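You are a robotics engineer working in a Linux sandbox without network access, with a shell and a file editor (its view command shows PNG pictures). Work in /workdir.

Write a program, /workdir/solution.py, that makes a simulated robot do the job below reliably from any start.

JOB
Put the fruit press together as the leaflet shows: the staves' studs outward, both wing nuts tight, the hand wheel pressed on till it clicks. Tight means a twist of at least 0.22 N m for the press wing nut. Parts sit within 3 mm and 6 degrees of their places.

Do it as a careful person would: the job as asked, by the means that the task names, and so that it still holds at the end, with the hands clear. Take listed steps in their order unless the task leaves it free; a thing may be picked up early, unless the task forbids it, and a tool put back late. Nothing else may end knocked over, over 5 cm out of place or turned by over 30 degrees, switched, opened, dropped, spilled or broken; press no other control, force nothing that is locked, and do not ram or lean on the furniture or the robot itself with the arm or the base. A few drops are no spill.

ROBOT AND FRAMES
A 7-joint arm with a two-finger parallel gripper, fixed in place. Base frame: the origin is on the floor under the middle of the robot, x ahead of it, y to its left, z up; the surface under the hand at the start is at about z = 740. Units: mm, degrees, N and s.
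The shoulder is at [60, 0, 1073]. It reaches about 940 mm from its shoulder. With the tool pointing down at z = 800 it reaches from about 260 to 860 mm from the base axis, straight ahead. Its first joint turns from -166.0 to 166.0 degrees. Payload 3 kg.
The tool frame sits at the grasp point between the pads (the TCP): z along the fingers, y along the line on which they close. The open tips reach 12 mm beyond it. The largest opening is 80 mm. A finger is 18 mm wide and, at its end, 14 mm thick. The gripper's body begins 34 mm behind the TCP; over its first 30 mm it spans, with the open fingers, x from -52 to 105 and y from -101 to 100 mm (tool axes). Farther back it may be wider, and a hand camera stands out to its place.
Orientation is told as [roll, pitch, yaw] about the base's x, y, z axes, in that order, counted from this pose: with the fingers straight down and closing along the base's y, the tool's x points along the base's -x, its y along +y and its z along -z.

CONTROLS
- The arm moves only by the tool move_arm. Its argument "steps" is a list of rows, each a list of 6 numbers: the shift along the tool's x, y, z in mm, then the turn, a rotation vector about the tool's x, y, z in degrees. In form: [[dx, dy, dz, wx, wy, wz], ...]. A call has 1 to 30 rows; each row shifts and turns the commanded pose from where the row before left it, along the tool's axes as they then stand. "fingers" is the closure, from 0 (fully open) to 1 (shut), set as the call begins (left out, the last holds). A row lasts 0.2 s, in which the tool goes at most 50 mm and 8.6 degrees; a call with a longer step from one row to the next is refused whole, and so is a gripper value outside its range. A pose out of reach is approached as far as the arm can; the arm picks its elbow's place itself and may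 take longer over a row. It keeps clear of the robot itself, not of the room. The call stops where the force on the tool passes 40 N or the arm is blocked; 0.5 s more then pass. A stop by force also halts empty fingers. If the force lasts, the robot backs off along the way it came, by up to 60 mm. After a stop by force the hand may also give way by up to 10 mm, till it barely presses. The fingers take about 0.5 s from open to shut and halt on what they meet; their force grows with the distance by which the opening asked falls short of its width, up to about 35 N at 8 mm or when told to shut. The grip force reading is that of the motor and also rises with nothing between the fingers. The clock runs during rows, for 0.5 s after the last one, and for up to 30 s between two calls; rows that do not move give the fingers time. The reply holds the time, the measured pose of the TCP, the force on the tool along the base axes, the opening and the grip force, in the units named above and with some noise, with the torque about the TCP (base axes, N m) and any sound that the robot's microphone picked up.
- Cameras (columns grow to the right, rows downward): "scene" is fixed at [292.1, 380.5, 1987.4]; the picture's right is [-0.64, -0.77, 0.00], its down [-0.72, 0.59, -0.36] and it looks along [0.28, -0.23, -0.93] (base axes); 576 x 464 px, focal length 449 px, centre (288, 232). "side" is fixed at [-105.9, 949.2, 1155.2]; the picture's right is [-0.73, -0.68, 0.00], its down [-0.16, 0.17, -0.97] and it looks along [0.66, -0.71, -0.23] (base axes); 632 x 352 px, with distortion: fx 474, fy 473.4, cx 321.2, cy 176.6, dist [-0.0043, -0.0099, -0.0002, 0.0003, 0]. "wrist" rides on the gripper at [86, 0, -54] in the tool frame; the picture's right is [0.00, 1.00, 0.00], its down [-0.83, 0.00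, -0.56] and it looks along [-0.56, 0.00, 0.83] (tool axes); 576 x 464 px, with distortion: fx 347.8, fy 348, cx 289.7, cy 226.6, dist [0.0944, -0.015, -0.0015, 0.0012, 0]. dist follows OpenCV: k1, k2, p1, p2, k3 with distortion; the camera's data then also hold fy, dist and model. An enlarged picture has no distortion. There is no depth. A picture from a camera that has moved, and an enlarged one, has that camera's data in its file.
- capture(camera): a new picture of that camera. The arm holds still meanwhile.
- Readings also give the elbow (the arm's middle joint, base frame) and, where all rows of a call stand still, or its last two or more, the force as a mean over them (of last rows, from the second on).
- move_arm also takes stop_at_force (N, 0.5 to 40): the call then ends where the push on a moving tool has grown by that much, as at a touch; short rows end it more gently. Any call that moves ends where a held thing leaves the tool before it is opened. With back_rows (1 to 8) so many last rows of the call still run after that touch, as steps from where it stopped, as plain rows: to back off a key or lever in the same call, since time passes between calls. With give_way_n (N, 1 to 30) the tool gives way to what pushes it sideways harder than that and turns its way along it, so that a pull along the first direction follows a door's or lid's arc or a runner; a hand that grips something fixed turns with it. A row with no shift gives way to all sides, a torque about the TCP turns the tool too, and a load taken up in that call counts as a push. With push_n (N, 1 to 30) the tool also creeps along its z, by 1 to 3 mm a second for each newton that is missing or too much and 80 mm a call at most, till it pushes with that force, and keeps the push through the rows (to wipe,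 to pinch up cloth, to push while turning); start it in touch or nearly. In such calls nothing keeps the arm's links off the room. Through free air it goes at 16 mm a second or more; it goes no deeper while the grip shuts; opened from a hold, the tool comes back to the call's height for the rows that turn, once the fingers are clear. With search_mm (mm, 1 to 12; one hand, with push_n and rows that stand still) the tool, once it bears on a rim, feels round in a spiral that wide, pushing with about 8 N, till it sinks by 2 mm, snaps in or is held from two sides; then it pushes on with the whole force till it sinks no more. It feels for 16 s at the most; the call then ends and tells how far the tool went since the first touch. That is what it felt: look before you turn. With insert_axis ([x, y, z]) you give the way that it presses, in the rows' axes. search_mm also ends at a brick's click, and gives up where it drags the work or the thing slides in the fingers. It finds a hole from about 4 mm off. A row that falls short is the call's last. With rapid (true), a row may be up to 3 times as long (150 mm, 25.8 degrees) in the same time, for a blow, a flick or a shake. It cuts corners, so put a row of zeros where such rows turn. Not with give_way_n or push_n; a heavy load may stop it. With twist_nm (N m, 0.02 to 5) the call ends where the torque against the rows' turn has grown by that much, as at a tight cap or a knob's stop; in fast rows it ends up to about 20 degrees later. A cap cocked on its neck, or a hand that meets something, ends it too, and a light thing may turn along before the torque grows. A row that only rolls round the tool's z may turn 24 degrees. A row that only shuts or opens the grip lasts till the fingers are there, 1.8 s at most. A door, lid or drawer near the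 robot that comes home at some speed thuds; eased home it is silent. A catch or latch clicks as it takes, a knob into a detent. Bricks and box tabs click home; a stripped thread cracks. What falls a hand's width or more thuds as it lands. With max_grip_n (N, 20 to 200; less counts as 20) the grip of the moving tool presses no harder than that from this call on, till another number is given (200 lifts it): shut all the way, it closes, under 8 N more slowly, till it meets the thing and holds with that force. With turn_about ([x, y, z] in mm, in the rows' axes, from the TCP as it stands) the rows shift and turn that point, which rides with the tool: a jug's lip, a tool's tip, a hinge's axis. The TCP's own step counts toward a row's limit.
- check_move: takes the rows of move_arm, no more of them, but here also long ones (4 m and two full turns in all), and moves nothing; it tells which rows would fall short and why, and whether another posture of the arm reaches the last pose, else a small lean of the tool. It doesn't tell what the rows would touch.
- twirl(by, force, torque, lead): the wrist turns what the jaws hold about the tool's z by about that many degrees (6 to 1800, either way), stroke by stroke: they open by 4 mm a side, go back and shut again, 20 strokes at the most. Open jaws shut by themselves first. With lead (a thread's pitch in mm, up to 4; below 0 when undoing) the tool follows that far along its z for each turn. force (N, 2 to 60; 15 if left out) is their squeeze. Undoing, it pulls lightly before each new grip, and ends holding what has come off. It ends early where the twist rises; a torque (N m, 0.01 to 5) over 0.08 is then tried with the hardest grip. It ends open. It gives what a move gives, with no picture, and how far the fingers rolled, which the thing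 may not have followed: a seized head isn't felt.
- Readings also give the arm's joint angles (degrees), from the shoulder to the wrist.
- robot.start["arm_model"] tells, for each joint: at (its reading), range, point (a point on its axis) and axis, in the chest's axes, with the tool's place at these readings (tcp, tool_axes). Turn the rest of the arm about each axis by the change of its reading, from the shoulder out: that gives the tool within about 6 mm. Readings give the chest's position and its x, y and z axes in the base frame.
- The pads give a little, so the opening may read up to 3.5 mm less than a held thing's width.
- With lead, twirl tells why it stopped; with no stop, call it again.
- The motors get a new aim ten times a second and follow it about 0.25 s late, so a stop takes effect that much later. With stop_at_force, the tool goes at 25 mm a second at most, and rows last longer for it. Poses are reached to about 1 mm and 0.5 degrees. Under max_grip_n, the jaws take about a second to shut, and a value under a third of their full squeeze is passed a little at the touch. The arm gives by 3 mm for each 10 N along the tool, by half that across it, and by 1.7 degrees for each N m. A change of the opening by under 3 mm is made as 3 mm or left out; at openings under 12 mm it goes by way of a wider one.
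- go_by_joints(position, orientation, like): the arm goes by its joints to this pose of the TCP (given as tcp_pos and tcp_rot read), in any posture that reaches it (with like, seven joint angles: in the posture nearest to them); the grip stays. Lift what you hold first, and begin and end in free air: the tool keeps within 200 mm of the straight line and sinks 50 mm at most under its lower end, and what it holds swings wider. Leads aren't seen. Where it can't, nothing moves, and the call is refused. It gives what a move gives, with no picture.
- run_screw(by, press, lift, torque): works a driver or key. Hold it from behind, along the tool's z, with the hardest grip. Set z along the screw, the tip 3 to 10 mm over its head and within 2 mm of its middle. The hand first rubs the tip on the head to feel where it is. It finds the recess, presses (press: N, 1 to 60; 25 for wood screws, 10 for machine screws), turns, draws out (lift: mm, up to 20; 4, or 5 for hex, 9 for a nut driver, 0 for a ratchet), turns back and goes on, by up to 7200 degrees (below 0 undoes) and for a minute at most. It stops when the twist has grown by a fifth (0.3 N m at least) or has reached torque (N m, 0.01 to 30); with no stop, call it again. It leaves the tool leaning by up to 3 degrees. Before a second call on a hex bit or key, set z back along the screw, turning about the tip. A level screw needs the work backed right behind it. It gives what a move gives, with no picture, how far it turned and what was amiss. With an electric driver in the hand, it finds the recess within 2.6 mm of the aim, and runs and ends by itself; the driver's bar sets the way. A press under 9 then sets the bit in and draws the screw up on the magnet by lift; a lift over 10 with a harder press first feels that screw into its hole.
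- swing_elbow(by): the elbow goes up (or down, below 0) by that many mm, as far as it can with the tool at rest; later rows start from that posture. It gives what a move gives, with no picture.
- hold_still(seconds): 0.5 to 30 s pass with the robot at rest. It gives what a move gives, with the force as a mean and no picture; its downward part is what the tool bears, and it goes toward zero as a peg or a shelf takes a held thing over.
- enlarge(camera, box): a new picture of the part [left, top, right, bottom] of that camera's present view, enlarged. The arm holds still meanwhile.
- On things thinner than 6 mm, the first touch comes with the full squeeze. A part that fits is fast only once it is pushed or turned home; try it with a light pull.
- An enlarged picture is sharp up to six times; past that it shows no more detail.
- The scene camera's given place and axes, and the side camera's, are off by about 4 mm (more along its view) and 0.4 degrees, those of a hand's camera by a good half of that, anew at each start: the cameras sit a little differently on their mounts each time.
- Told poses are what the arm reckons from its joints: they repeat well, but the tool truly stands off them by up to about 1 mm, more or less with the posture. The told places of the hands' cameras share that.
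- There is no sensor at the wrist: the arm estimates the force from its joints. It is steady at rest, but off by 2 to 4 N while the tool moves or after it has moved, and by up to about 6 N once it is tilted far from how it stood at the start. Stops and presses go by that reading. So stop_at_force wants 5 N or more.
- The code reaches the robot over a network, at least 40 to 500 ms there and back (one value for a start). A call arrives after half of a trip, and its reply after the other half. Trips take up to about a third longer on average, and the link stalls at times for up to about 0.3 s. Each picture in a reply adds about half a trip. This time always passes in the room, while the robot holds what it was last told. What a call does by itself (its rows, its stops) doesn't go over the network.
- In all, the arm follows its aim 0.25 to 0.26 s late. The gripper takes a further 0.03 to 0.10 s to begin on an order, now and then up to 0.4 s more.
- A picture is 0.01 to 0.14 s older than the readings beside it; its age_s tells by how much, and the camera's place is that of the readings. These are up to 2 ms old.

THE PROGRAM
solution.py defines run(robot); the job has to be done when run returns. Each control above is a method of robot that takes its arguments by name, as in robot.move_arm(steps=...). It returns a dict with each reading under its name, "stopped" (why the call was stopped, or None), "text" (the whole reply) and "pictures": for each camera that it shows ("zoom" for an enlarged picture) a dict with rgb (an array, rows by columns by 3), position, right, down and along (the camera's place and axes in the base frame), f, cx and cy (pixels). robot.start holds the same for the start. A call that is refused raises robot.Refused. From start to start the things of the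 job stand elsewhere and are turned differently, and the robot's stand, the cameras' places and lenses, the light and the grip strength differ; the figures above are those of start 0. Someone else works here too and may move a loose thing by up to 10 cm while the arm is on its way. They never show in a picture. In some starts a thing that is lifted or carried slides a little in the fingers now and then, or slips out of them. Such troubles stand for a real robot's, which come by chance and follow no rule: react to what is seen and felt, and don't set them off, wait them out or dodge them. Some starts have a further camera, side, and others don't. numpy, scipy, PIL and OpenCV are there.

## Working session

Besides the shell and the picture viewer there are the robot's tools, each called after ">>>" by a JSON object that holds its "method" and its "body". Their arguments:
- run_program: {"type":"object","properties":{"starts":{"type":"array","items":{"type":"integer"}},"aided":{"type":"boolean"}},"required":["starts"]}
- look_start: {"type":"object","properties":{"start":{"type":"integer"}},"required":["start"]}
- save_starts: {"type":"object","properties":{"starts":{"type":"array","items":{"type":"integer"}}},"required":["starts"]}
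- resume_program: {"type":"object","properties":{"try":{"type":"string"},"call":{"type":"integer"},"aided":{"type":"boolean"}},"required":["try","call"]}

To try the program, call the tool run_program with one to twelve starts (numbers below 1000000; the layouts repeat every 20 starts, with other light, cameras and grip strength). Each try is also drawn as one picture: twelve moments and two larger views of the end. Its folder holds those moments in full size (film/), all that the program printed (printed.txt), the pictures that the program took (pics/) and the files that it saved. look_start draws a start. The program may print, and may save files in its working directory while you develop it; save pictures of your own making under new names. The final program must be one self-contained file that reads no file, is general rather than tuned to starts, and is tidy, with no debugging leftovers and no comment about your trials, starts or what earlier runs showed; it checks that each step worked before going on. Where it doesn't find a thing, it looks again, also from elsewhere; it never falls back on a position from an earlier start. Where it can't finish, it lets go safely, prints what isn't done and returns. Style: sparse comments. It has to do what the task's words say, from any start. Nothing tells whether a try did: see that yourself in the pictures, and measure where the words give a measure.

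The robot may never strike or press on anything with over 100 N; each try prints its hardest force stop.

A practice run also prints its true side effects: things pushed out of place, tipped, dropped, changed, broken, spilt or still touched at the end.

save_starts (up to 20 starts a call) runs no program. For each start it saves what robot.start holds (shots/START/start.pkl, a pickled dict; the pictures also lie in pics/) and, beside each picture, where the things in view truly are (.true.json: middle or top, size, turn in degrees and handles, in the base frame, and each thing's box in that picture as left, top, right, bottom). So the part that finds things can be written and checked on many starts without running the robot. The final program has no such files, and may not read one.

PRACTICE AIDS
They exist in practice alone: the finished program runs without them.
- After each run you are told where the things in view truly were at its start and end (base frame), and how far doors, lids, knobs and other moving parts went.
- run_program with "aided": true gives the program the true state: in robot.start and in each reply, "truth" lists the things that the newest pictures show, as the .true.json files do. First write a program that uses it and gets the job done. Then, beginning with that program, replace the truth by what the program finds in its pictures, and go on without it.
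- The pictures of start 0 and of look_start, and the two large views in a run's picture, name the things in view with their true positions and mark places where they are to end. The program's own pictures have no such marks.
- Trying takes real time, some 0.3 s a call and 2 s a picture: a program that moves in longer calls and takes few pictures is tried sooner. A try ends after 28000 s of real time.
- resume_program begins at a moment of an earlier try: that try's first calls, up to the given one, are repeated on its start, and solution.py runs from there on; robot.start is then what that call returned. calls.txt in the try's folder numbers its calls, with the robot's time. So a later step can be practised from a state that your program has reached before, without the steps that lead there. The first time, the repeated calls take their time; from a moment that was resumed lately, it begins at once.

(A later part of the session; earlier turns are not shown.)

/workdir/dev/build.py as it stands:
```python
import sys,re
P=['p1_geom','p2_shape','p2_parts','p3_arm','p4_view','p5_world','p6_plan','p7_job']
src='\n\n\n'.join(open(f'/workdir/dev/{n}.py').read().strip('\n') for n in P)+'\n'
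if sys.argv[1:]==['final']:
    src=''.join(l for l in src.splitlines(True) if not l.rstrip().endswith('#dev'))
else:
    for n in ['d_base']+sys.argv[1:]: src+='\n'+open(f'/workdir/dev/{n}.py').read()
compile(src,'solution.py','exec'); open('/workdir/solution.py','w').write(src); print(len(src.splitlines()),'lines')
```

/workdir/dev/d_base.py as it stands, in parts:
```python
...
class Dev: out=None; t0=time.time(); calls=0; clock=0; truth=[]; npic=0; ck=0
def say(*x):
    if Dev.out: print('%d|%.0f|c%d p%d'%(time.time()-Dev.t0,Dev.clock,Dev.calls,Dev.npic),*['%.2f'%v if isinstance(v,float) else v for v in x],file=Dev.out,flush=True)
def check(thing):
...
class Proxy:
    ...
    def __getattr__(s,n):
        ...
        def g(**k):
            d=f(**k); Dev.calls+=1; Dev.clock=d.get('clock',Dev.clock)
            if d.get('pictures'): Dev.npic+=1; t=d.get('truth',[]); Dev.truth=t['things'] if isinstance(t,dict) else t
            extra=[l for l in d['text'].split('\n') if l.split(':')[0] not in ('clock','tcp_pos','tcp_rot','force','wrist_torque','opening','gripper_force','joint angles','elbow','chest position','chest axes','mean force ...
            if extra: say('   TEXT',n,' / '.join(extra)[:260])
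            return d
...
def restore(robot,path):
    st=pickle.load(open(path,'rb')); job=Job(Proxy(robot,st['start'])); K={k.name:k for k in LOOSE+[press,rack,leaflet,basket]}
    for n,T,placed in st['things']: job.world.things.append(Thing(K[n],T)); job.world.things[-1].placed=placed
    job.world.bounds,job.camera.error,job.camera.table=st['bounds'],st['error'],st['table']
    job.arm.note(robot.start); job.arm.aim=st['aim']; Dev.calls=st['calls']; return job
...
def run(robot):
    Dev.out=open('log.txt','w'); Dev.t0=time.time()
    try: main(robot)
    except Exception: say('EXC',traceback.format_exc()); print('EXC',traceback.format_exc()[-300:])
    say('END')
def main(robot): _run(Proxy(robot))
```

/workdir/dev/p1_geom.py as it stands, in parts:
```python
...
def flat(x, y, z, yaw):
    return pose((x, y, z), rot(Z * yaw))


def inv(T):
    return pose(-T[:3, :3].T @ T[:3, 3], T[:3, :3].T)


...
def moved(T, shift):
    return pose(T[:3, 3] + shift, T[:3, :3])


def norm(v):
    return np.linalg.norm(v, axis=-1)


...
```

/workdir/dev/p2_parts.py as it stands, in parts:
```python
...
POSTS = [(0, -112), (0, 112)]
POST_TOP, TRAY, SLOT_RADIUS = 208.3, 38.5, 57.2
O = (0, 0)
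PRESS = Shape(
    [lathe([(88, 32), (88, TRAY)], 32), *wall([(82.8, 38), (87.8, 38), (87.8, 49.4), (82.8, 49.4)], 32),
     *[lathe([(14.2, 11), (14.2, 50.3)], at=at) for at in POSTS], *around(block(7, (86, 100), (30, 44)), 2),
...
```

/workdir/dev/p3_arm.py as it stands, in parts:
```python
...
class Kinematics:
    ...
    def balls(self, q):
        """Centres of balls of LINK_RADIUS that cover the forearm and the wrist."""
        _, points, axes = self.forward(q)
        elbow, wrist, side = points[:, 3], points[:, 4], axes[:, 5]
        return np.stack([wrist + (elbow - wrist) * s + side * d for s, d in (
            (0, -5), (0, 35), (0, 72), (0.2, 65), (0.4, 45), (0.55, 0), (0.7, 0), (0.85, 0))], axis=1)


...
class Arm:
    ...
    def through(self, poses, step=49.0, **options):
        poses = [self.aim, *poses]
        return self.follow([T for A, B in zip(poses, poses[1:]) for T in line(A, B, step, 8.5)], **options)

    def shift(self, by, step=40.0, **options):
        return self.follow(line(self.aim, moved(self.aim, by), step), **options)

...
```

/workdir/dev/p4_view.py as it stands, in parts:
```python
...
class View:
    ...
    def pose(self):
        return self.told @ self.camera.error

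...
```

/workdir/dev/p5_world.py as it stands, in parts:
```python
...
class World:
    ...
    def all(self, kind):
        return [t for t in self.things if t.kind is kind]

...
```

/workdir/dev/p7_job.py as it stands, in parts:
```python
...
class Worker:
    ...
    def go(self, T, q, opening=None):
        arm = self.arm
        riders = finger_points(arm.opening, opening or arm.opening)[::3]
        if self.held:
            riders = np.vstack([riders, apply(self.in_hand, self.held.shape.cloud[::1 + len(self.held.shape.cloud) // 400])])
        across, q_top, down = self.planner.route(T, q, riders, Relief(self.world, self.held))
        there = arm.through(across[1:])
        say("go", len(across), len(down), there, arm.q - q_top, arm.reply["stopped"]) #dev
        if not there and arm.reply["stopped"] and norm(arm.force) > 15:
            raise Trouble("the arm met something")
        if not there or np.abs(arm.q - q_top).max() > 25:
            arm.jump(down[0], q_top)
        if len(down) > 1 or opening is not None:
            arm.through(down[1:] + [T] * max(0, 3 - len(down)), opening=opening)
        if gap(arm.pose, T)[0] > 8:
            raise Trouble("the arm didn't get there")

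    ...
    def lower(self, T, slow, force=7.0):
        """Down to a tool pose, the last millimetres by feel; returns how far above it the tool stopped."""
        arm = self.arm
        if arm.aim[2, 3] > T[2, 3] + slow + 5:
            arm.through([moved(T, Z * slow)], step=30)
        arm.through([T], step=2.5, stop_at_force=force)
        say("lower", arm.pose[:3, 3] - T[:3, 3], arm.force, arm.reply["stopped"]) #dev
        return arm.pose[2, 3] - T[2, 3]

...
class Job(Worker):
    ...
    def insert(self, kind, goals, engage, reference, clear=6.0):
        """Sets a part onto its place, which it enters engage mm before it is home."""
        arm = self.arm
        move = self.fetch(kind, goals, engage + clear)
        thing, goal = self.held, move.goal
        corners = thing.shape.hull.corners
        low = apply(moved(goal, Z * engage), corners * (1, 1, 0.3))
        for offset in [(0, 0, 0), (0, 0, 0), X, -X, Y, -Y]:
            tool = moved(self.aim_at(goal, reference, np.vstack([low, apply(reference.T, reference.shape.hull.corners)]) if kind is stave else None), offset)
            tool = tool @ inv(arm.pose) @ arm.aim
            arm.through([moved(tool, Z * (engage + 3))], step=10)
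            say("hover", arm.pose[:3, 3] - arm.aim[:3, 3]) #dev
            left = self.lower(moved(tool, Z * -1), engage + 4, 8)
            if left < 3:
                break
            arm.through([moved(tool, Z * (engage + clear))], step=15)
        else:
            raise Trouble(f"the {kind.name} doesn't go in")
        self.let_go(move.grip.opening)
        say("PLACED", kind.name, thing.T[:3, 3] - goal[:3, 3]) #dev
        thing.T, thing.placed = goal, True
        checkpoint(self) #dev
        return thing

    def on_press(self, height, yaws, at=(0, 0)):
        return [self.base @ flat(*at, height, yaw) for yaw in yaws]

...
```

>>> {"method": "run_program", "body": {"starts": [0], "aided": true}}

```text
start 0: the program ran to its end; ended at 226 s after 115 calls; force stops 0; side effects: press stave is still touched; picture: runs/010_start0/film.png
truly, at the start (base frame, mm): stave ring middle [495.0, -81.0, 751.0], turned 162.0 degrees; basket stave middle [549.0, 504.0, 750.0], turned 173.0 degrees; basket stave middle [685.0, 609.0, 746.0], turned -154.0 degrees; basket stave middle [585.0, 426.0, 770.0], turned 102.0 degrees; basket stave middle [527.0, 342.0, 749.0], turned -59.0 degrees; basket stave middle [679.0, 274.0, 798.0], turned 30.0 degrees; basket stave middle [824.0, 187.0, 750.0], turned -58.0 degrees; basket stave middle [504.0, 122.0, 746.0], turned 173.0 degrees; basket stave middle [428.0, 316.0, 746.0], turned -25.0 degrees; basket hoop middle [774.0, -138.0, 749.0], turned 165.0 degrees; press yoke middle [812.0, 383.0, 789.0], turned -91.0 degrees; post sleeve middle [715.0, 435.0, 810.0], turned -90.0 degrees; post sleeve middle [715.0, 335.0, 810.0], turned -90.0 degrees; press wing nut middle [572.0, -377.0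, 749.0], turned 149.0 degrees; press wing nut middle [537.0, -300.0, 749.0], turned 32.0 degrees; hand wheel middle [805.0, -337.0, 755.0], turned 32.0 degrees
truly, at the end (base frame, mm): stave ring middle [690.0, 100.0, 791.0], turned 134.0 degrees; basket stave middle [549.0, 504.0, 750.0], turned 173.0 degrees; basket stave middle [685.0, 609.0, 746.0], turned -154.0 degrees; basket stave middle [585.0, 426.0, 770.0], turned 102.0 degrees; basket stave middle [527.0, 342.0, 749.0], turned -59.0 degrees; basket stave middle [745.0, 123.0, 834.0], turned 111.0 degrees; basket stave middle [824.0, 187.0, 750.0], turned -58.0 degrees; basket stave middle [504.0, 122.0, 746.0], turned 173.0 degrees; basket stave middle [744.0, 76.0, 858.0], turned 66.0 degrees; basket hoop middle [774.0, -138.0, 749.0], turned 165.0 degrees; press yoke middle [812.0, 383.0, 789.0], turned -91.0 degrees; post sleeve middle [715.0, 435.0, 810.0], turned -90.0 degrees; post sleeve middle [715.0, 335.0, 810.0], turned -90.0 degrees; press wing nut middle [572.0, -377.0, 749.0], turned 149.0 degrees; press wing nut middle [537.0, -300.0, 749.0], turned 32.0 degrees; hand wheel middle [805.0, -337.0, 755.0], turned 32.0 degrees
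EXC  + 2, angle - 90) @ pose(Y * SLOT_RADIUS)], 20, holder)
    ~~~~~~~~~~^^^^^^^^^^^^^^^^^^^^^^^^^^^^^^^^^^^^^^^^^^^^^^^^^^^^^^^^^^^^^^^^^^^^^^^^^^^^^^^^^^^^^^^^^^
  File "solution.py", line 1366, in insert
    raise Trouble(f"the {kind.name} doesn't go in")
<run_path>.Trouble: the stave doesn't go in
```

```bash
cd /workdir; cut -c1-330 runs/010_start0/log.txt
```

```text
68|23|c16 p8 survey 0.70 8.76 [('press', 0.54), ('leaflet', 0.3), ('basket', 0.15), ('rack', 0.54), ('sleeve', 0.66), ('sleeve', 0.63), ('yoke', 0.66), ('ring', 0.57), ('hoop', 0.6), ('hand wheel', 0.52), ('stave', 0.64), ('stave', 0.64), ('stave', 0.62), ('stave', 0.62), ('stave', 0.61), ('stave', 0.61), ('stave', 0.58), ('stav
107|52|c17 p8    TEXT move_arm joints allow a turn about the tool's z of: [290.0, -30.0]
107|52|c17 p8 go 13 1 True [-19.8   0.6  20.3  -0.4  -4.3   1.6   2.4] None
115|56|c19 p9    TEXT move_arm joints allow a turn about the tool's z of: [270.0, -50.0]
115|56|c19 p9 go 8 1 True [-13.6  -0.   13.8   0.2   0.8  -0.5  -0.5] None
123|60|c21 p10    TEXT move_arm joints allow a turn about the tool's z of: [210.0, -120.0]
123|60|c21 p10 go 14 1 True [-7.3 -0.   8.   0.2 -2.2 -0.3  1.6] None
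126|60|c22 p11 press 0.67 [689.7  99.3 739.9] [-0.   0.1 -0. ] [-1.   1.   1.6] [-0.1 -0.1  0. ]
127|60|c22 p11 press [676.8  99.3 844.1]
127|60|c22 p11 leaflet [1009.  -232.2  870.1]
127|60|c22 p11 basket [1014.4  537.8  807.6]
127|60|c22 p11 rack [640.6 384.2 755. ]
127|60|c22 p11 sleeve [715.5 335.1 808.3]
127|60|c22 p11 sleeve [715.4 434.5 808.1]
127|60|c22 p11 yoke [812.2 382.8 789.4]
127|60|c22 p11 ring [494.  -82.  751.1]
127|60|c22 p11 hoop [ 773.7 -139.4  749.3]
127|60|c22 p11 hand wheel [ 805.5 -338.9  755.1]
127|60|c22 p11 stave [585.3 424.7 774.3]
127|60|c22 p11 stave [676.5 277.2 797.1]
127|60|c22 p11 stave [503.6 121.1 751.1]
127|60|c22 p11 stave [428.3 315.6 751.3]
127|60|c22 p11 stave [548.3 503.1 754.1]
127|60|c22 p11 stave [526.9 341.5 753.3]
127|60|c22 p11 stave [685.6 608.3 751.1]
127|60|c22 p11 stave [825.5 186.9 753.5]
127|60|c22 p11 wing nut [ 536.  -300.9  749.1]
127|60|c22 p11 wing nut [ 571.6 -378.5  749. ]
127|60|c22 p11 CHECKPOINT 22
134|64|c23 p11    TEXT move_arm joints allow a turn about the tool's z of: [160.0, -150.0]
134|64|c23 p11 go 7 1 True [-4.5 -0.1  4.7  0.1 -0.4  0.   0.4] None
135|64|c24 p12 refit ring 0.62 [ 0.2 -0.2  0.3] 0.11
135|64|c24 p12    truth ring err [-0.8 -1.2  0.1] tilt 0.1/0 yaw 44.8
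136|64|c24 p12 MOVE ring [494.2 -82.2 751.1] cost 2.0 w 16.85 G [ 18.4 -54.3  25.9] [-0.2 -0.1 -1. ] z [-0.1 -0.1 -1. ] -> [689.7  99.3 778.4] [0. 0. 1.]
140|67|c25 p12    TEXT move_arm joints allow a turn about the tool's z of: [220.0, -190.0]
140|67|c25 p12 go 8 1 True [-0.8  0.1  0.8 -0.  -0.7 -0.   0.7] None
143|68|c26 p12    TEXT move_arm joints allow a turn about the tool's z of: [220.0, -190.0]
144|68|c27 p13 refit ring 0.68 [ 0.1  0.2 -0.2] 0.01
144|68|c27 p13    truth ring err [-0.8 -1.2  0.1] tilt 0.1/0 yaw 44.8
147|70|c28 p13    TEXT move_arm joints allow a turn about the tool's z of: [220.0, -190.0]
151|73|c29 p13    TEXT move_arm joints allow a turn about the tool's z of: [220.0, -190.0]
151|73|c29 p13 lower [-0.3  0.6 -0.1] [-3.9  1.5 -1. ] None
156|74|c30 p13    TEXT move_arm joints allow a turn about the tool's z of: [220.0, -190.0]
156|74|c30 p13 gripped 16.30 16.85 35.40 [-3.6  1.1 -0.9]
161|76|c31 p13    TEXT move_arm joints allow a turn about the tool's z of: [220.0, -190.0]
172|80|c32 p13    TEXT move_arm joints allow a turn about the tool's z of: [140.0, -210.0]
172|80|c32 p13 go 14 7 True [-7.5  0.3  9.2 -0.2 -4.2  0.5  2.6] None
178|82|c33 p13    TEXT move_arm joints allow a turn about the tool's z of: [160.0, -220.0]
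180|82|c34 p14 in hand ring 0.67 [-0.7 -0.8  0.9] [0.3 0.  0. ]
180|82|c34 p14    truth ring err [-0.8 -1.2 -1.5] tilt 0.4/0 yaw 44.9
180|82|c34 p14 target press 0.65 [ 0.  -0.4  0.2] [ 0. -0.  0.]
184|84|c35 p14    TEXT move_arm joints allow a turn about the tool's z of: [160.0, -220.0]
184|84|c35 p14 hover [ 0.5 -0.3 -0.3]
189|86|c36 p14    TEXT move_arm joints allow a turn about the tool's z of: [160.0, -220.0]
189|86|c36 p14 lower [-0.2  0.1  1.9] [-2.4  0.1  3.2] None
195|88|c37 p14    TEXT move_arm joints allow a turn about the tool's z of: [160.0, -220.0]
198|90|c38 p14    TEXT move_arm joints allow a turn about the tool's z of: [160.0, -220.0]
198|90|c38 p14 PLACED ring [-0.5 -0.6  0.6]
198|90|c38 p14 CHECKPOINT 38
206|94|c39 p14    TEXT move_arm joints allow a turn about the tool's z of: [170.0, -170.0]
206|94|c39 p14 go 16 3 True [-9.2  1.1 15.1 -0.9 -9.4  3.1  3.7] None
209|96|c40 p14    TEXT move_arm joints allow a turn about the tool's z of: [170.0, -170.0]
210|96|c41 p15 refit stave 0.65 [ 0.7 -1.4  1.2] 0.92
210|96|c41 p15 orient [0.9 0.7 0.6 0.4]
210|96|c41 p15    truth stave err [ 1.  -3.1  1.3] tilt 2.4/0 yaw 0.0
210|96|c41 p15 MOVE stave [680.  270.9 799.3] cost 6.1 w 9 G [ 2.4  0.  93.9] [ 0.3  0.  -0.9] z [-0.3 -0.2 -0.9] -> [742.6 121.2 780.3] [0. 0. 1.]
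216|100|c42 p15    TEXT move_arm joints allow a turn about the tool's z of: [130.0, -220.0]
216|100|c42 p15 go 12 3 True [-7.8  0.6 12.  -0.2 -7.5  0.6  3.8] None
218|101|c43 p15    TEXT move_arm joints allow a turn about the tool's z of: [130.0, -220.0]
220|101|c44 p16 refit stave 0.80 [-1.7  1.4 -0.2] 2.36
220|101|c44 p16 orient [0.8 0.7 0.6 0.5]
220|101|c44 p16    truth stave err [-0.1 -1.5 -0. ] tilt 0.1/0 yaw -0.0
225|104|c45 p16    TEXT move_arm joints allow a turn about the tool's z of: [130.0, -220.0]
229|106|c46 p16    TEXT move_arm joints allow a turn about the tool's z of: [130.0, -220.0]
229|106|c46 p16 lower [-0.1  0.2 -0. ] [-3.2  0.4 -1.6] None
235|108|c47 p16    TEXT move_arm joints allow a turn about the tool's z of: [130.0, -220.0]
235|108|c47 p16 gripped 8.40 9 34.80 [-3.5  0.3 -1. ]
241|109|c48 p16    TEXT move_arm joints allow a turn about the tool's z of: [130.0, -220.0]
258|114|c49 p16    TEXT move_arm joints allow a turn about the tool's z of: [210.0, -130.0]
258|114|c49 p16 go 19 6 True [-13.6   1.1  17.3  -0.4  -7.9   2.2   4.4] None
263|116|c50 p16    TEXT move_arm joints allow a turn about the tool's z of: [240.0, -140.0]
264|116|c51 p17 in hand stave 0.74 [ 0.2 -0.5 -0.5] [ 0.1 -0.1 -1.2]
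264|116|c51 p17    truth stave err [-0.5 -1.4  0.7] tilt 0.2/0 yaw 1.5
264|116|c51 p17 target ring 0.74 [-0.2 -0.1  1.4] [-0.   0.  -0.1]
268|118|c52 p17    TEXT move_arm joints allow a turn about the tool's z of: [240.0, -140.0]
268|118|c52 p17 hover [-0.8  1.7  0.4]
280|121|c53 p17    TEXT move_arm joints allow a turn about the tool's z of: [240.0, -140.0] / stopped in row 10: the force on the tool changed by as much as was asked; the commanded pose now lies on the row's line, as far along as the tool got
280|121|c53 p17 lower [0.2 1.6 5. ] [-3.1 -0.4  0.6] stopped in row 10: the force on the tool changed by as much as was asked; the commanded pose now lies on the row's line, as far along as the tool got
286|122|c54 p17    TEXT move_arm joints allow a turn about the tool's z of: [240.0, -140.0]
287|122|c55 p18 in hand stave 0.78 [-0.3 -0.  -0. ] [0.4 0.2 0. ]
287|122|c55 p18    truth stave err [-0.8 -1.4  1. ] tilt 0.1/0 yaw 0.7
287|122|c55 p18 target ring 0.74 [-0.5 -0.1  1.4] [-0.  0.  0.]
291|123|c56 p18    TEXT move_arm joints allow a turn about the tool's z of: [240.0, -140.0]
291|123|c56 p18 hover [-0.8 -0.2  0.4]
303|126|c57 p18    TEXT move_arm joints allow a turn about the tool's z of: [240.0, -140.0] / stopped in row 10: the force on the tool changed by as much as was asked; the commanded pose now lies on the row's line, as far along as the tool got
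303|126|c57 p18 lower [ 0.1 -0.3  3.6] [-4.7  2.5  0.7] stopped in row 10: the force on the tool changed by as much as was asked; the commanded pose now lies on the row's line, as far along as the tool got
307|127|c58 p18    TEXT move_arm joints allow a turn about the tool's z of: [240.0, -140.0]
309|127|c59 p19 in hand stave 0.78 [ 0.3 -0.  -0.2] [ 0.4 -0.1  0.1]
309|127|c59 p19    truth stave err [ 0.  -1.6  0.9] tilt 0.1/0 yaw 1.4
309|127|c59 p19 target ring 0.74 [-0.2 -0.2  1.3] [-0.  0. -0.]
312|129|c60 p19    TEXT move_arm joints allow a turn about the tool's z of: [240.0, -140.0]
312|129|c60 p19 hover [-0.5 -0.1 -0.3]
324|132|c61 p19    TEXT move_arm joints allow a turn about the tool's z of: [240.0, -140.0] / stopped in row 10: the force on the tool changed by as much as was asked; the commanded pose now lies on the row's line, as far along as the tool got
324|132|c61 p19 lower [-0.4 -0.1  2.9] [-3.6  0.9 -1.4] stopped in row 10: the force on the tool changed by as much as was asked; the commanded pose now lies on the row's line, as far along as the tool got
329|134|c62 p19    TEXT move_arm joints allow a turn about the tool's z of: [240.0, -140.0]
331|135|c63 p19    TEXT move_arm joints allow a turn about the tool's z of: [240.0, -140.0]
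331|135|c63 p19 PLACED stave [0.7 0.8 4.1]
331|135|c63 p19 CHECKPOINT 63
339|140|c64 p19    TEXT move_arm joints allow a turn about the tool's z of: [150.0, -200.0]
339|140|c64 p19 go 15 4 True [-24.3   1.3  26.4  -0.2  -5.2   1.9   4.5] None
344|143|c66 p19    TEXT move_arm joints allow a turn about the tool's z of: [150.0, -190.0]
346|143|c67 p20 refit stave 0.60 [ 0.5 -0.4 -0.5] 1.42
346|143|c67 p20 orient [0.7 0.6 0.5 0.5]
346|143|c67 p20    truth stave err [ 0.3 -2.  -0.1] tilt 85.9/86 yaw 0.0
346|143|c67 p20 MOVE stave [428.3 314.  745.9] cost 9.4 w 36 G [ 0.  -9.1 89.9] [ 0.   0.6 -0.8] z [ 0.3  0.7 -0.7] -> [ 526.9 -179.2  740. ] [0. 0. 1.]
356|150|c68 p20    TEXT move_arm joints allow a turn about the tool's z of: [110.0, -230.0]
356|150|c68 p20 go 29 1 True [-5.7  0.2  5.4 -0.4  0.6 -1.3 -1.6] None
358|151|c69 p20    TEXT move_arm joints allow a turn about the tool's z of: [110.0, -230.0]
360|151|c70 p21 refit stave 0.84 [-0.8  2.1  0. ] 0.48
360|151|c70 p21 orient [0.7 0.6 0.5 0.5]
360|151|c70 p21    truth stave err [-0.4 -0.8  2.3] tilt 84.2/86 yaw -0.4
363|153|c71 p21    TEXT move_arm joints allow a turn about the tool's z of: [160.0, -240.0]
367|155|c72 p21    TEXT move_arm joints allow a turn about the tool's z of: [160.0, -290.0]
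367|155|c72 p21 lower [0.1 0.8 0.2] [-1.5  3.2 -2.1] None
370|157|c73 p21    TEXT move_arm joints allow a turn about the tool's z of: [160.0, -290.0]
370|157|c73 p21 gripped 35.00 36 35.10 [-1.6  3.3 -2.1]
374|158|c74 p21    TEXT move_arm joints allow a turn about the tool's z of: [160.0, -240.0]
389|164|c75 p21    TEXT move_arm joints allow a turn about the tool's z of: [250.0, -70.0]
389|164|c75 p21 go 25 2 True [ 24.    0.9 -24.2   0.1   2.6   4.5   0.4] None
392|165|c76 p21    TEXT move_arm joints allow a turn about the tool's z of: [250.0, -70.0]
394|165|c77 p22 in hand stave 0.47 [ 0.  -0.1  1. ] [ 0.1 -1.1 -0.1]
394|165|c77 p22    truth stave err [-0.8 -1.3  1.3] tilt 0.9/2 yaw -3.8
397|167|c78 p22    TEXT move_arm joints allow a turn about the tool's z of: [250.0, -70.0]
400|169|c79 p22    TEXT move_arm joints allow a turn about the tool's z of: [250.0, -70.0] / stopped in row 3: the force on the tool changed by as much as was asked; the commanded pose now lies on the row's line, as far along as the tool got
400|169|c79 p22 lower [-0.3  0.4  2.6] [-2.9  2.1 -1.2] stopped in row 3: the force on the tool changed by as much as was asked; the commanded pose now lies on the row's line, as far along as the tool got
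404|170|c80 p22    TEXT move_arm joints allow a turn about the tool's z of: [250.0, -70.0]
406|172|c81 p22    TEXT move_arm joints allow a turn about the tool's z of: [250.0, -70.0]
407|172|c81 p22 MOVE stave [ 528.4 -177.5  790.1] cost 3.2 w 9 G [ 2.4  0.  93.9] [ 0.3  0.  -0.9] z [ 0.2 -0.3 -0.9] -> [742.6  77.4 780.4] [0. 0. 1.]
415|176|c82 p22    TEXT move_arm joints allow a turn about the tool's z of: [300.0, -100.0]
415|176|c82 p22 go 17 2 True [ 38.2   0.4 -37.6   0.7   5.3  -1.8  -3.8] None
421|180|c84 p22    TEXT move_arm joints allow a turn about the tool's z of: [300.0, -110.0]
423|180|c85 p23 refit stave 0.80 [-1.8 -0.3  0.9] 3.65
423|180|c85 p23 orient [0.8 0.7 0.5 0.5]
423|180|c85 p23    truth stave err [-0.6 -1.5  0.1] tilt 0.4/0 yaw -0.2
425|182|c86 p23    TEXT move_arm joints allow a turn about the tool's z of: [310.0, -120.0]
428|184|c87 p23    TEXT move_arm joints allow a turn about the tool's z of: [310.0, -120.0]
428|184|c87 p23 lower [0.1 0.1 0.7] [-3.6  1.  -2.3] None
431|186|c88 p23    TEXT move_arm joints allow a turn about the tool's z of: [310.0, -120.0]
431|186|c88 p23 gripped 8.40 9 34.50 [-3.2  0.2 -2.2]
435|187|c89 p23    TEXT move_arm joints allow a turn about the tool's z of: [310.0, -110.0]
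446|191|c90 p23    TEXT move_arm joints allow a turn about the tool's z of: [180.0, -160.0]
446|191|c90 p23 go 17 6 True [-9.   0.7 13.6 -0.5 -7.1  1.6  3.6] None
450|193|c91 p23    TEXT move_arm joints allow a turn about the tool's z of: [200.0, -170.0]
452|193|c92 p24 in hand stave 0.78 [-0.  -0.5 -0.3] [ 0.6  0.4 -1.1]
452|193|c92 p24    truth stave err [-0.9 -1.6  1.2] tilt 0.4/0 yaw 0.9
452|193|c92 p24 target ring 0.73 [-0.6 -0.3  1.4] [ 0.  0. -0.]
454|194|c93 p24    TEXT move_arm joints allow a turn about the tool's z of: [190.0, -180.0]
454|194|c93 p24 hover [-0.3  0.4 -0.4]
464|197|c94 p24    TEXT move_arm joints allow a turn about the tool's z of: [190.0, -180.0] / stopped in row 10: the force on the tool changed by as much as was asked; the commanded pose now lies on the row's line, as far along as the tool got
464|197|c94 p24 lower [ 0.2 -0.1  4.4] [-1.4  0.6 -0.8] stopped in row 10: the force on the tool changed by as much as was asked; the commanded pose now lies on the row's line, as far along as the tool got
469|199|c95 p24    TEXT move_arm joints allow a turn about the tool's z of: [190.0, -170.0]
471|199|c96 p25 in hand stave 0.79 [0. 0. 0.] [ 0.6 -0.1  0.2]
471|199|c96 p25    truth stave err [-1.2 -1.6  1. ] tilt 0.2/0 yaw 0.9
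471|199|c96 p25 target ring 0.73 [-0.6 -0.9  1.4] [ 0.   0.  -0.3]
473|200|c97 p25    TEXT move_arm joints allow a turn about the tool's z of: [190.0, -170.0]
473|200|c97 p25 hover [-1.7  0.1 -0. ]
481|203|c98 p25    TEXT move_arm joints allow a turn about the tool's z of: [190.0, -180.0]
481|203|c98 p25 lower [-0.8 -0.3  3.2] [-3.2 -0.4  6.7] None
486|204|c99 p25    TEXT move_arm joints allow a turn about the tool's z of: [190.0, -170.0]
487|204|c100 p26 in hand stave 0.79 [-0.4  0.   0.3] [-0.4  0.2 -0.2]
487|204|c100 p26    truth stave err [-0.7 -1.1 -0. ] tilt 0.3/0 yaw 1.5
487|204|c100 p26 target ring 0.74 [-0.7 -0.9  1.3] [ 0.   0.  -0.4]
491|205|c101 p26    TEXT move_arm joints allow a turn about the tool's z of: [190.0, -170.0]
491|205|c101 p26 hover [-1.2  0.3 -0.6]
501|208|c102 p26    TEXT move_arm joints allow a turn about the tool's z of: [190.0, -180.0] / stopped in row 10: the force on the tool changed by as much as was asked; the commanded pose now lies on the row's line, as far along as the tool got
501|208|c102 p26 lower [-1.3 -0.1  3.4] [-2.8  1.8 -0.2] stopped in row 10: the force on the tool changed by as much as was asked; the commanded pose now lies on the row's line, as far along as the tool got
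505|210|c103 p26    TEXT move_arm joints allow a turn about the tool's z of: [190.0, -170.0]
507|210|c104 p27 in hand stave 0.77 [ 0.4 -0.  -0.3] [-0.3 -0.2 -0.2]
507|210|c104 p27    truth stave err [-1.3 -1.4  0.5] tilt 0.3/0 yaw 1.1
507|210|c104 p27 target ring 0.71 [-0.4 -1.   1.1] [ 0.   0.  -0.5]
510|211|c105 p27    TEXT move_arm joints allow a turn about the tool's z of: [190.0, -180.0]
510|211|c105 p27 hover [ 0.1 -0.2 -0.3]
522|214|c106 p27    TEXT move_arm joints allow a turn about the tool's z of: [190.0, -180.0] / stopped in row 10: the force on the tool changed by as much as was asked; the commanded pose now lies on the row's line, as far along as the tool got
522|214|c106 p27 lower [-0.2  0.   4. ] [-1.7 -0.3  0.8] stopped in row 10: the force on the tool changed by as much as was asked; the commanded pose now lies on the row's line, as far along as the tool got
527|215|c107 p27    TEXT move_arm joints allow a turn about the tool's z of: [190.0, -170.0]
529|215|c108 p28 in hand stave 0.79 [-0.2  0.1  0.1] [ 0.6 -0.1  0.3]
529|215|c108 p28    truth stave err [-1.3 -1.   0.3] tilt 0.4/0 yaw 1.1
529|215|c108 p28 target ring 0.64 [-0.5 -0.9  1.2] [ 0.   0.  -0.5]
532|217|c109 p28    TEXT move_arm joints allow a turn about the tool's z of: [190.0, -170.0]
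532|217|c109 p28 hover [-0.2 -0.5 -0.5]
544|220|c110 p28    TEXT move_arm joints allow a turn about the tool's z of: [190.0, -180.0]
544|220|c110 p28 lower [ 0.2 -0.5  3.6] [-2.7 -1.5  6.3] None
548|221|c111 p28    TEXT move_arm joints allow a turn about the tool's z of: [190.0, -170.0]
550|221|c112 p29 in hand stave 0.77 [ 0.1 -0.  -0.1] [0.2 0.  0. ]
550|221|c112 p29    truth stave err [-0.9 -1.2  1. ] tilt 0.3/0 yaw 0.7
550|221|c112 p29 target ring 0.73 [-0.6 -0.9  1.3] [ 0.   0.  -0.6]
554|222|c113 p29    TEXT move_arm joints allow a turn about the tool's z of: [190.0, -170.0]
554|222|c113 p29 hover [-0.5 -0.7 -0.9]
564|225|c114 p29    TEXT move_arm joints allow a turn about the tool's z of: [190.0, -180.0] / stopped in row 10: the force on the tool changed by as much as was asked; the commanded pose now lies on the row's line, as far along as the tool got
564|225|c114 p29 lower [-0.4 -0.4  3. ] [ 0.  -1.3  1.4] stopped in row 10: the force on the tool changed by as much as was asked; the commanded pose now lies on the row's line, as far along as the tool got
567|226|c115 p29    TEXT move_arm joints allow a turn about the tool's z of: [190.0, -170.0]
567|226|c115 p29 EXC Traceback (most recent call last):
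  File "solution.py", line 1426, in run
    try: main(robot)
         ~~~~^^^^^^^
  File "solution.py", line 1438, in main
    job.insert(stave, [job.base @ flat(0, 0, TRAY + 2, angle - 90) @ pose(Y * SLOT_RADIUS)], 20, holder)
    ~~~~~~~~~~^^^^^^^^^^^^^^^^^^^^^^^^^^^^^^^^^^^^^^^^^^^^^^^^^^^^^^^^^^^^^^^^^^^^^^^^^^^^^^^^^^^^^^^^^^
  File "solution.py", line 1366, in insert
    raise Trouble(f"the {kind.name} doesn't go in")
<run_path>.Trouble: the stave doesn't go in

567|226|c115 p29 END
```

```bash
cd /workdir; python3 - <<'E'
p='/workdir/dev/d_base.py'; s=open(p).read()
s=s.replace("'mean force','truth')","'mean force','truth',\"joints allow a turn about the tool's z of\")")
s=s.replace("if extra: say(","extra=[l for l in extra if 'changed by as much as was asked' not in l]\n            if extra: say(")
s=s.replace("    if Dev.out: print(","    if Dev.out: print(").replace("'%d|%.0f|c%d p%d'%(time.time()-Dev.t0,Dev.clock,Dev.calls,Dev.npic)","'%.0f c%d p%d'%(Dev.clock,Dev.calls,Dev.npic)")
s=s.replace("say('END')","say('END',time.time()-Dev.t0)")
open(p,'w').write(s)
p='/workdir/dev/p2_parts.py'; s=open(p).read()
s=s.replace("POST_TOP, TRAY, SLOT_RADIUS = 208.3, 38.5, 57.2","POST_TOP, TRAY, SLOT_RADIUS = 208.3, 40.0, 57.2").replace("(88, TRAY)","(88, 38.5)")
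open(p,'w').write(s)
p='/workdir/dev/p3_arm.py'; s=open(p).read()
s=s.replace('''    def shift(self, by''','''    def home_in(self, T, drop=1.0):
        """Brings the measured pose over T, sinking a little with each correction."""
        self.through([moved(T, Z * 2 * drop)], step=10)
        for lift in (1, 0):
            if norm(self.pose[:2, 3] - T[:2, 3]) < 0.4:
                break
            self.through([moved(T, Z * lift * drop) @ inv(self.pose) @ self.aim])
            say("home", self.pose[:3, 3] - T[:3, 3], self.pose[:3, 3] - self.aim[:3, 3]) #dev

    def shift(self, by''')
open(p,'w').write(s)
p='/workdir/dev/p7_job.py'; s=open(p).read()
s=s.replace('''        say("go", len(across), len(down), there, arm.q - q_top, arm.reply["stopped"]) #dev
''','''        astray = norm(np.subtract(*arm.kin.balls(np.array([arm.q, q_top]))))[:3].max()
        if not there or astray > 25: say("go", len(across), len(down), there, astray, arm.q - q_top, arm.reply["stopped"]) #dev
''').replace("if not there or np.abs(arm.q - q_top).max() > 25:","if not there or astray > 25:")
s=s.replace('''        say("lower", arm.pose[:3, 3] - T[:3, 3], arm.force, arm.reply["stopped"]) #dev''','''        say("lower", arm.pose[:3, 3] - T[:3, 3], arm.force, bool(arm.reply["stopped"])) #dev''')
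old=s[s.index("            tool = tool @ inv(arm.pose) @ arm.aim"):s.index("            if left < 3:")]
s=s.replace(old,'''            arm.home_in(moved(tool, Z * (engage + 2)))
            depth = arm.pose[2, 3] - tool[2, 3] + 1
            left = self.lower(moved(arm.aim, Z * -depth), depth, 8)
            left = arm.pose[2, 3] - tool[2, 3]
''')
s=s.replace("TRAY + 2, angle","TRAY + 4, angle").replace("pose(Y * SLOT_RADIUS)], 20, holder","pose(Y * SLOT_RADIUS)], 18, holder")
open(p,'w').write(s)
E
cat > dev/d_b.py <<'E'
def main(robot):
    job=restore(robot,'/workdir/runs/010_start0/ck22.pkl'); arm=job.arm
    base=job.world.all(press)[0]
    for at in POSTS: job.insert(sleeve, job.on_press(50.3, range(0,360,30), at), 158, base)
    top=job.insert(yoke, job.on_press(148.3,(90,-90)), 33, base)
    job.insert(wheel, [top.T@flat(0,0,80.5,a) for a in range(0,360,90)], 18, top)
E
python3 dev/build.py d_b
```

```text
1447 lines
```

>>> {"method": "resume_program", "body": {"try": "010_start0", "call": 22, "aided": true}}

```text
start 0: the program ran to its end; ended at 368 s after 188 calls; force stops 0; side effects: none; picture: runs/011_start0/film.png
truly, at the start (base frame, mm): stave ring middle [495.0, -81.0, 751.0], turned 162.0 degrees; basket stave middle [549.0, 504.0, 750.0], turned 173.0 degrees; basket stave middle [685.0, 609.0, 746.0], turned -154.0 degrees; basket stave middle [585.0, 426.0, 770.0], turned 102.0 degrees; basket stave middle [527.0, 342.0, 749.0], turned -59.0 degrees; basket stave middle [679.0, 274.0, 798.0], turned 30.0 degrees; basket stave middle [824.0, 187.0, 750.0], turned -58.0 degrees; basket stave middle [504.0, 122.0, 746.0], turned 173.0 degrees; basket stave middle [428.0, 316.0, 746.0], turned -25.0 degrees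; basket hoop middle [774.0, -138.0, 749.0], turned 165.0 degrees; press yoke middle [812.0, 383.0, 789.0], turned -91.0 degrees; post sleeve middle [715.0, 435.0, 810.0], turned -90.0 degrees; post sleeve middle [715.0, 335.0, 810.0], turned -90.0 degrees; press wing nut middle [572.0, -377.0, 749.0], turned 149.0 degrees; press wing nut middle [537.0, -300.0, 749.0], turned 32.0 degrees; hand wheel middle [805.0, -337.0, 755.0], turned 32.0 degrees
truly, at the end (base frame, mm): stave ring middle [495.0, -81.0, 751.0], turned 162.0 degrees; basket stave middle [549.0, 504.0, 750.0], turned 173.0 degrees; basket stave middle [685.0, 609.0, 746.0], turned -154.0 degrees; basket stave middle [585.0, 426.0, 770.0], turned 102.0 degrees; basket stave middle [527.0, 342.0, 749.0], turned -59.0 degrees; basket stave middle [679.0, 274.0, 798.0], turned 30.0 degrees; basket stave middle [824.0, 187.0, 750.0], turned -58.0 degrees; basket stave middle [504.0, 122.0, 746.0], turned 173.0 degrees; basket stave middle [428.0, 316.0, 746.0], turned -25.0 degrees; basket hoop middle [774.0, -138.0, 749.0], turned 165.0 degrees; press yoke middle [690.0, 100.0, 940.0], turned -90.0 degrees; post sleeve middle [690.0, -11.0, 855.0], turned -111.0 degrees; post sleeve middle [689.0, 213.0, 855.0], turned -127.0 degrees; press wing nut middle [572.0, -377.0, 749.0], turned 149.0 degrees; press wing nut middle [537.0, -300.0, 749.0], turned 32.0 degrees; hand wheel middle [690.0, 100.0, 987.0], turned 90.0 degrees
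```

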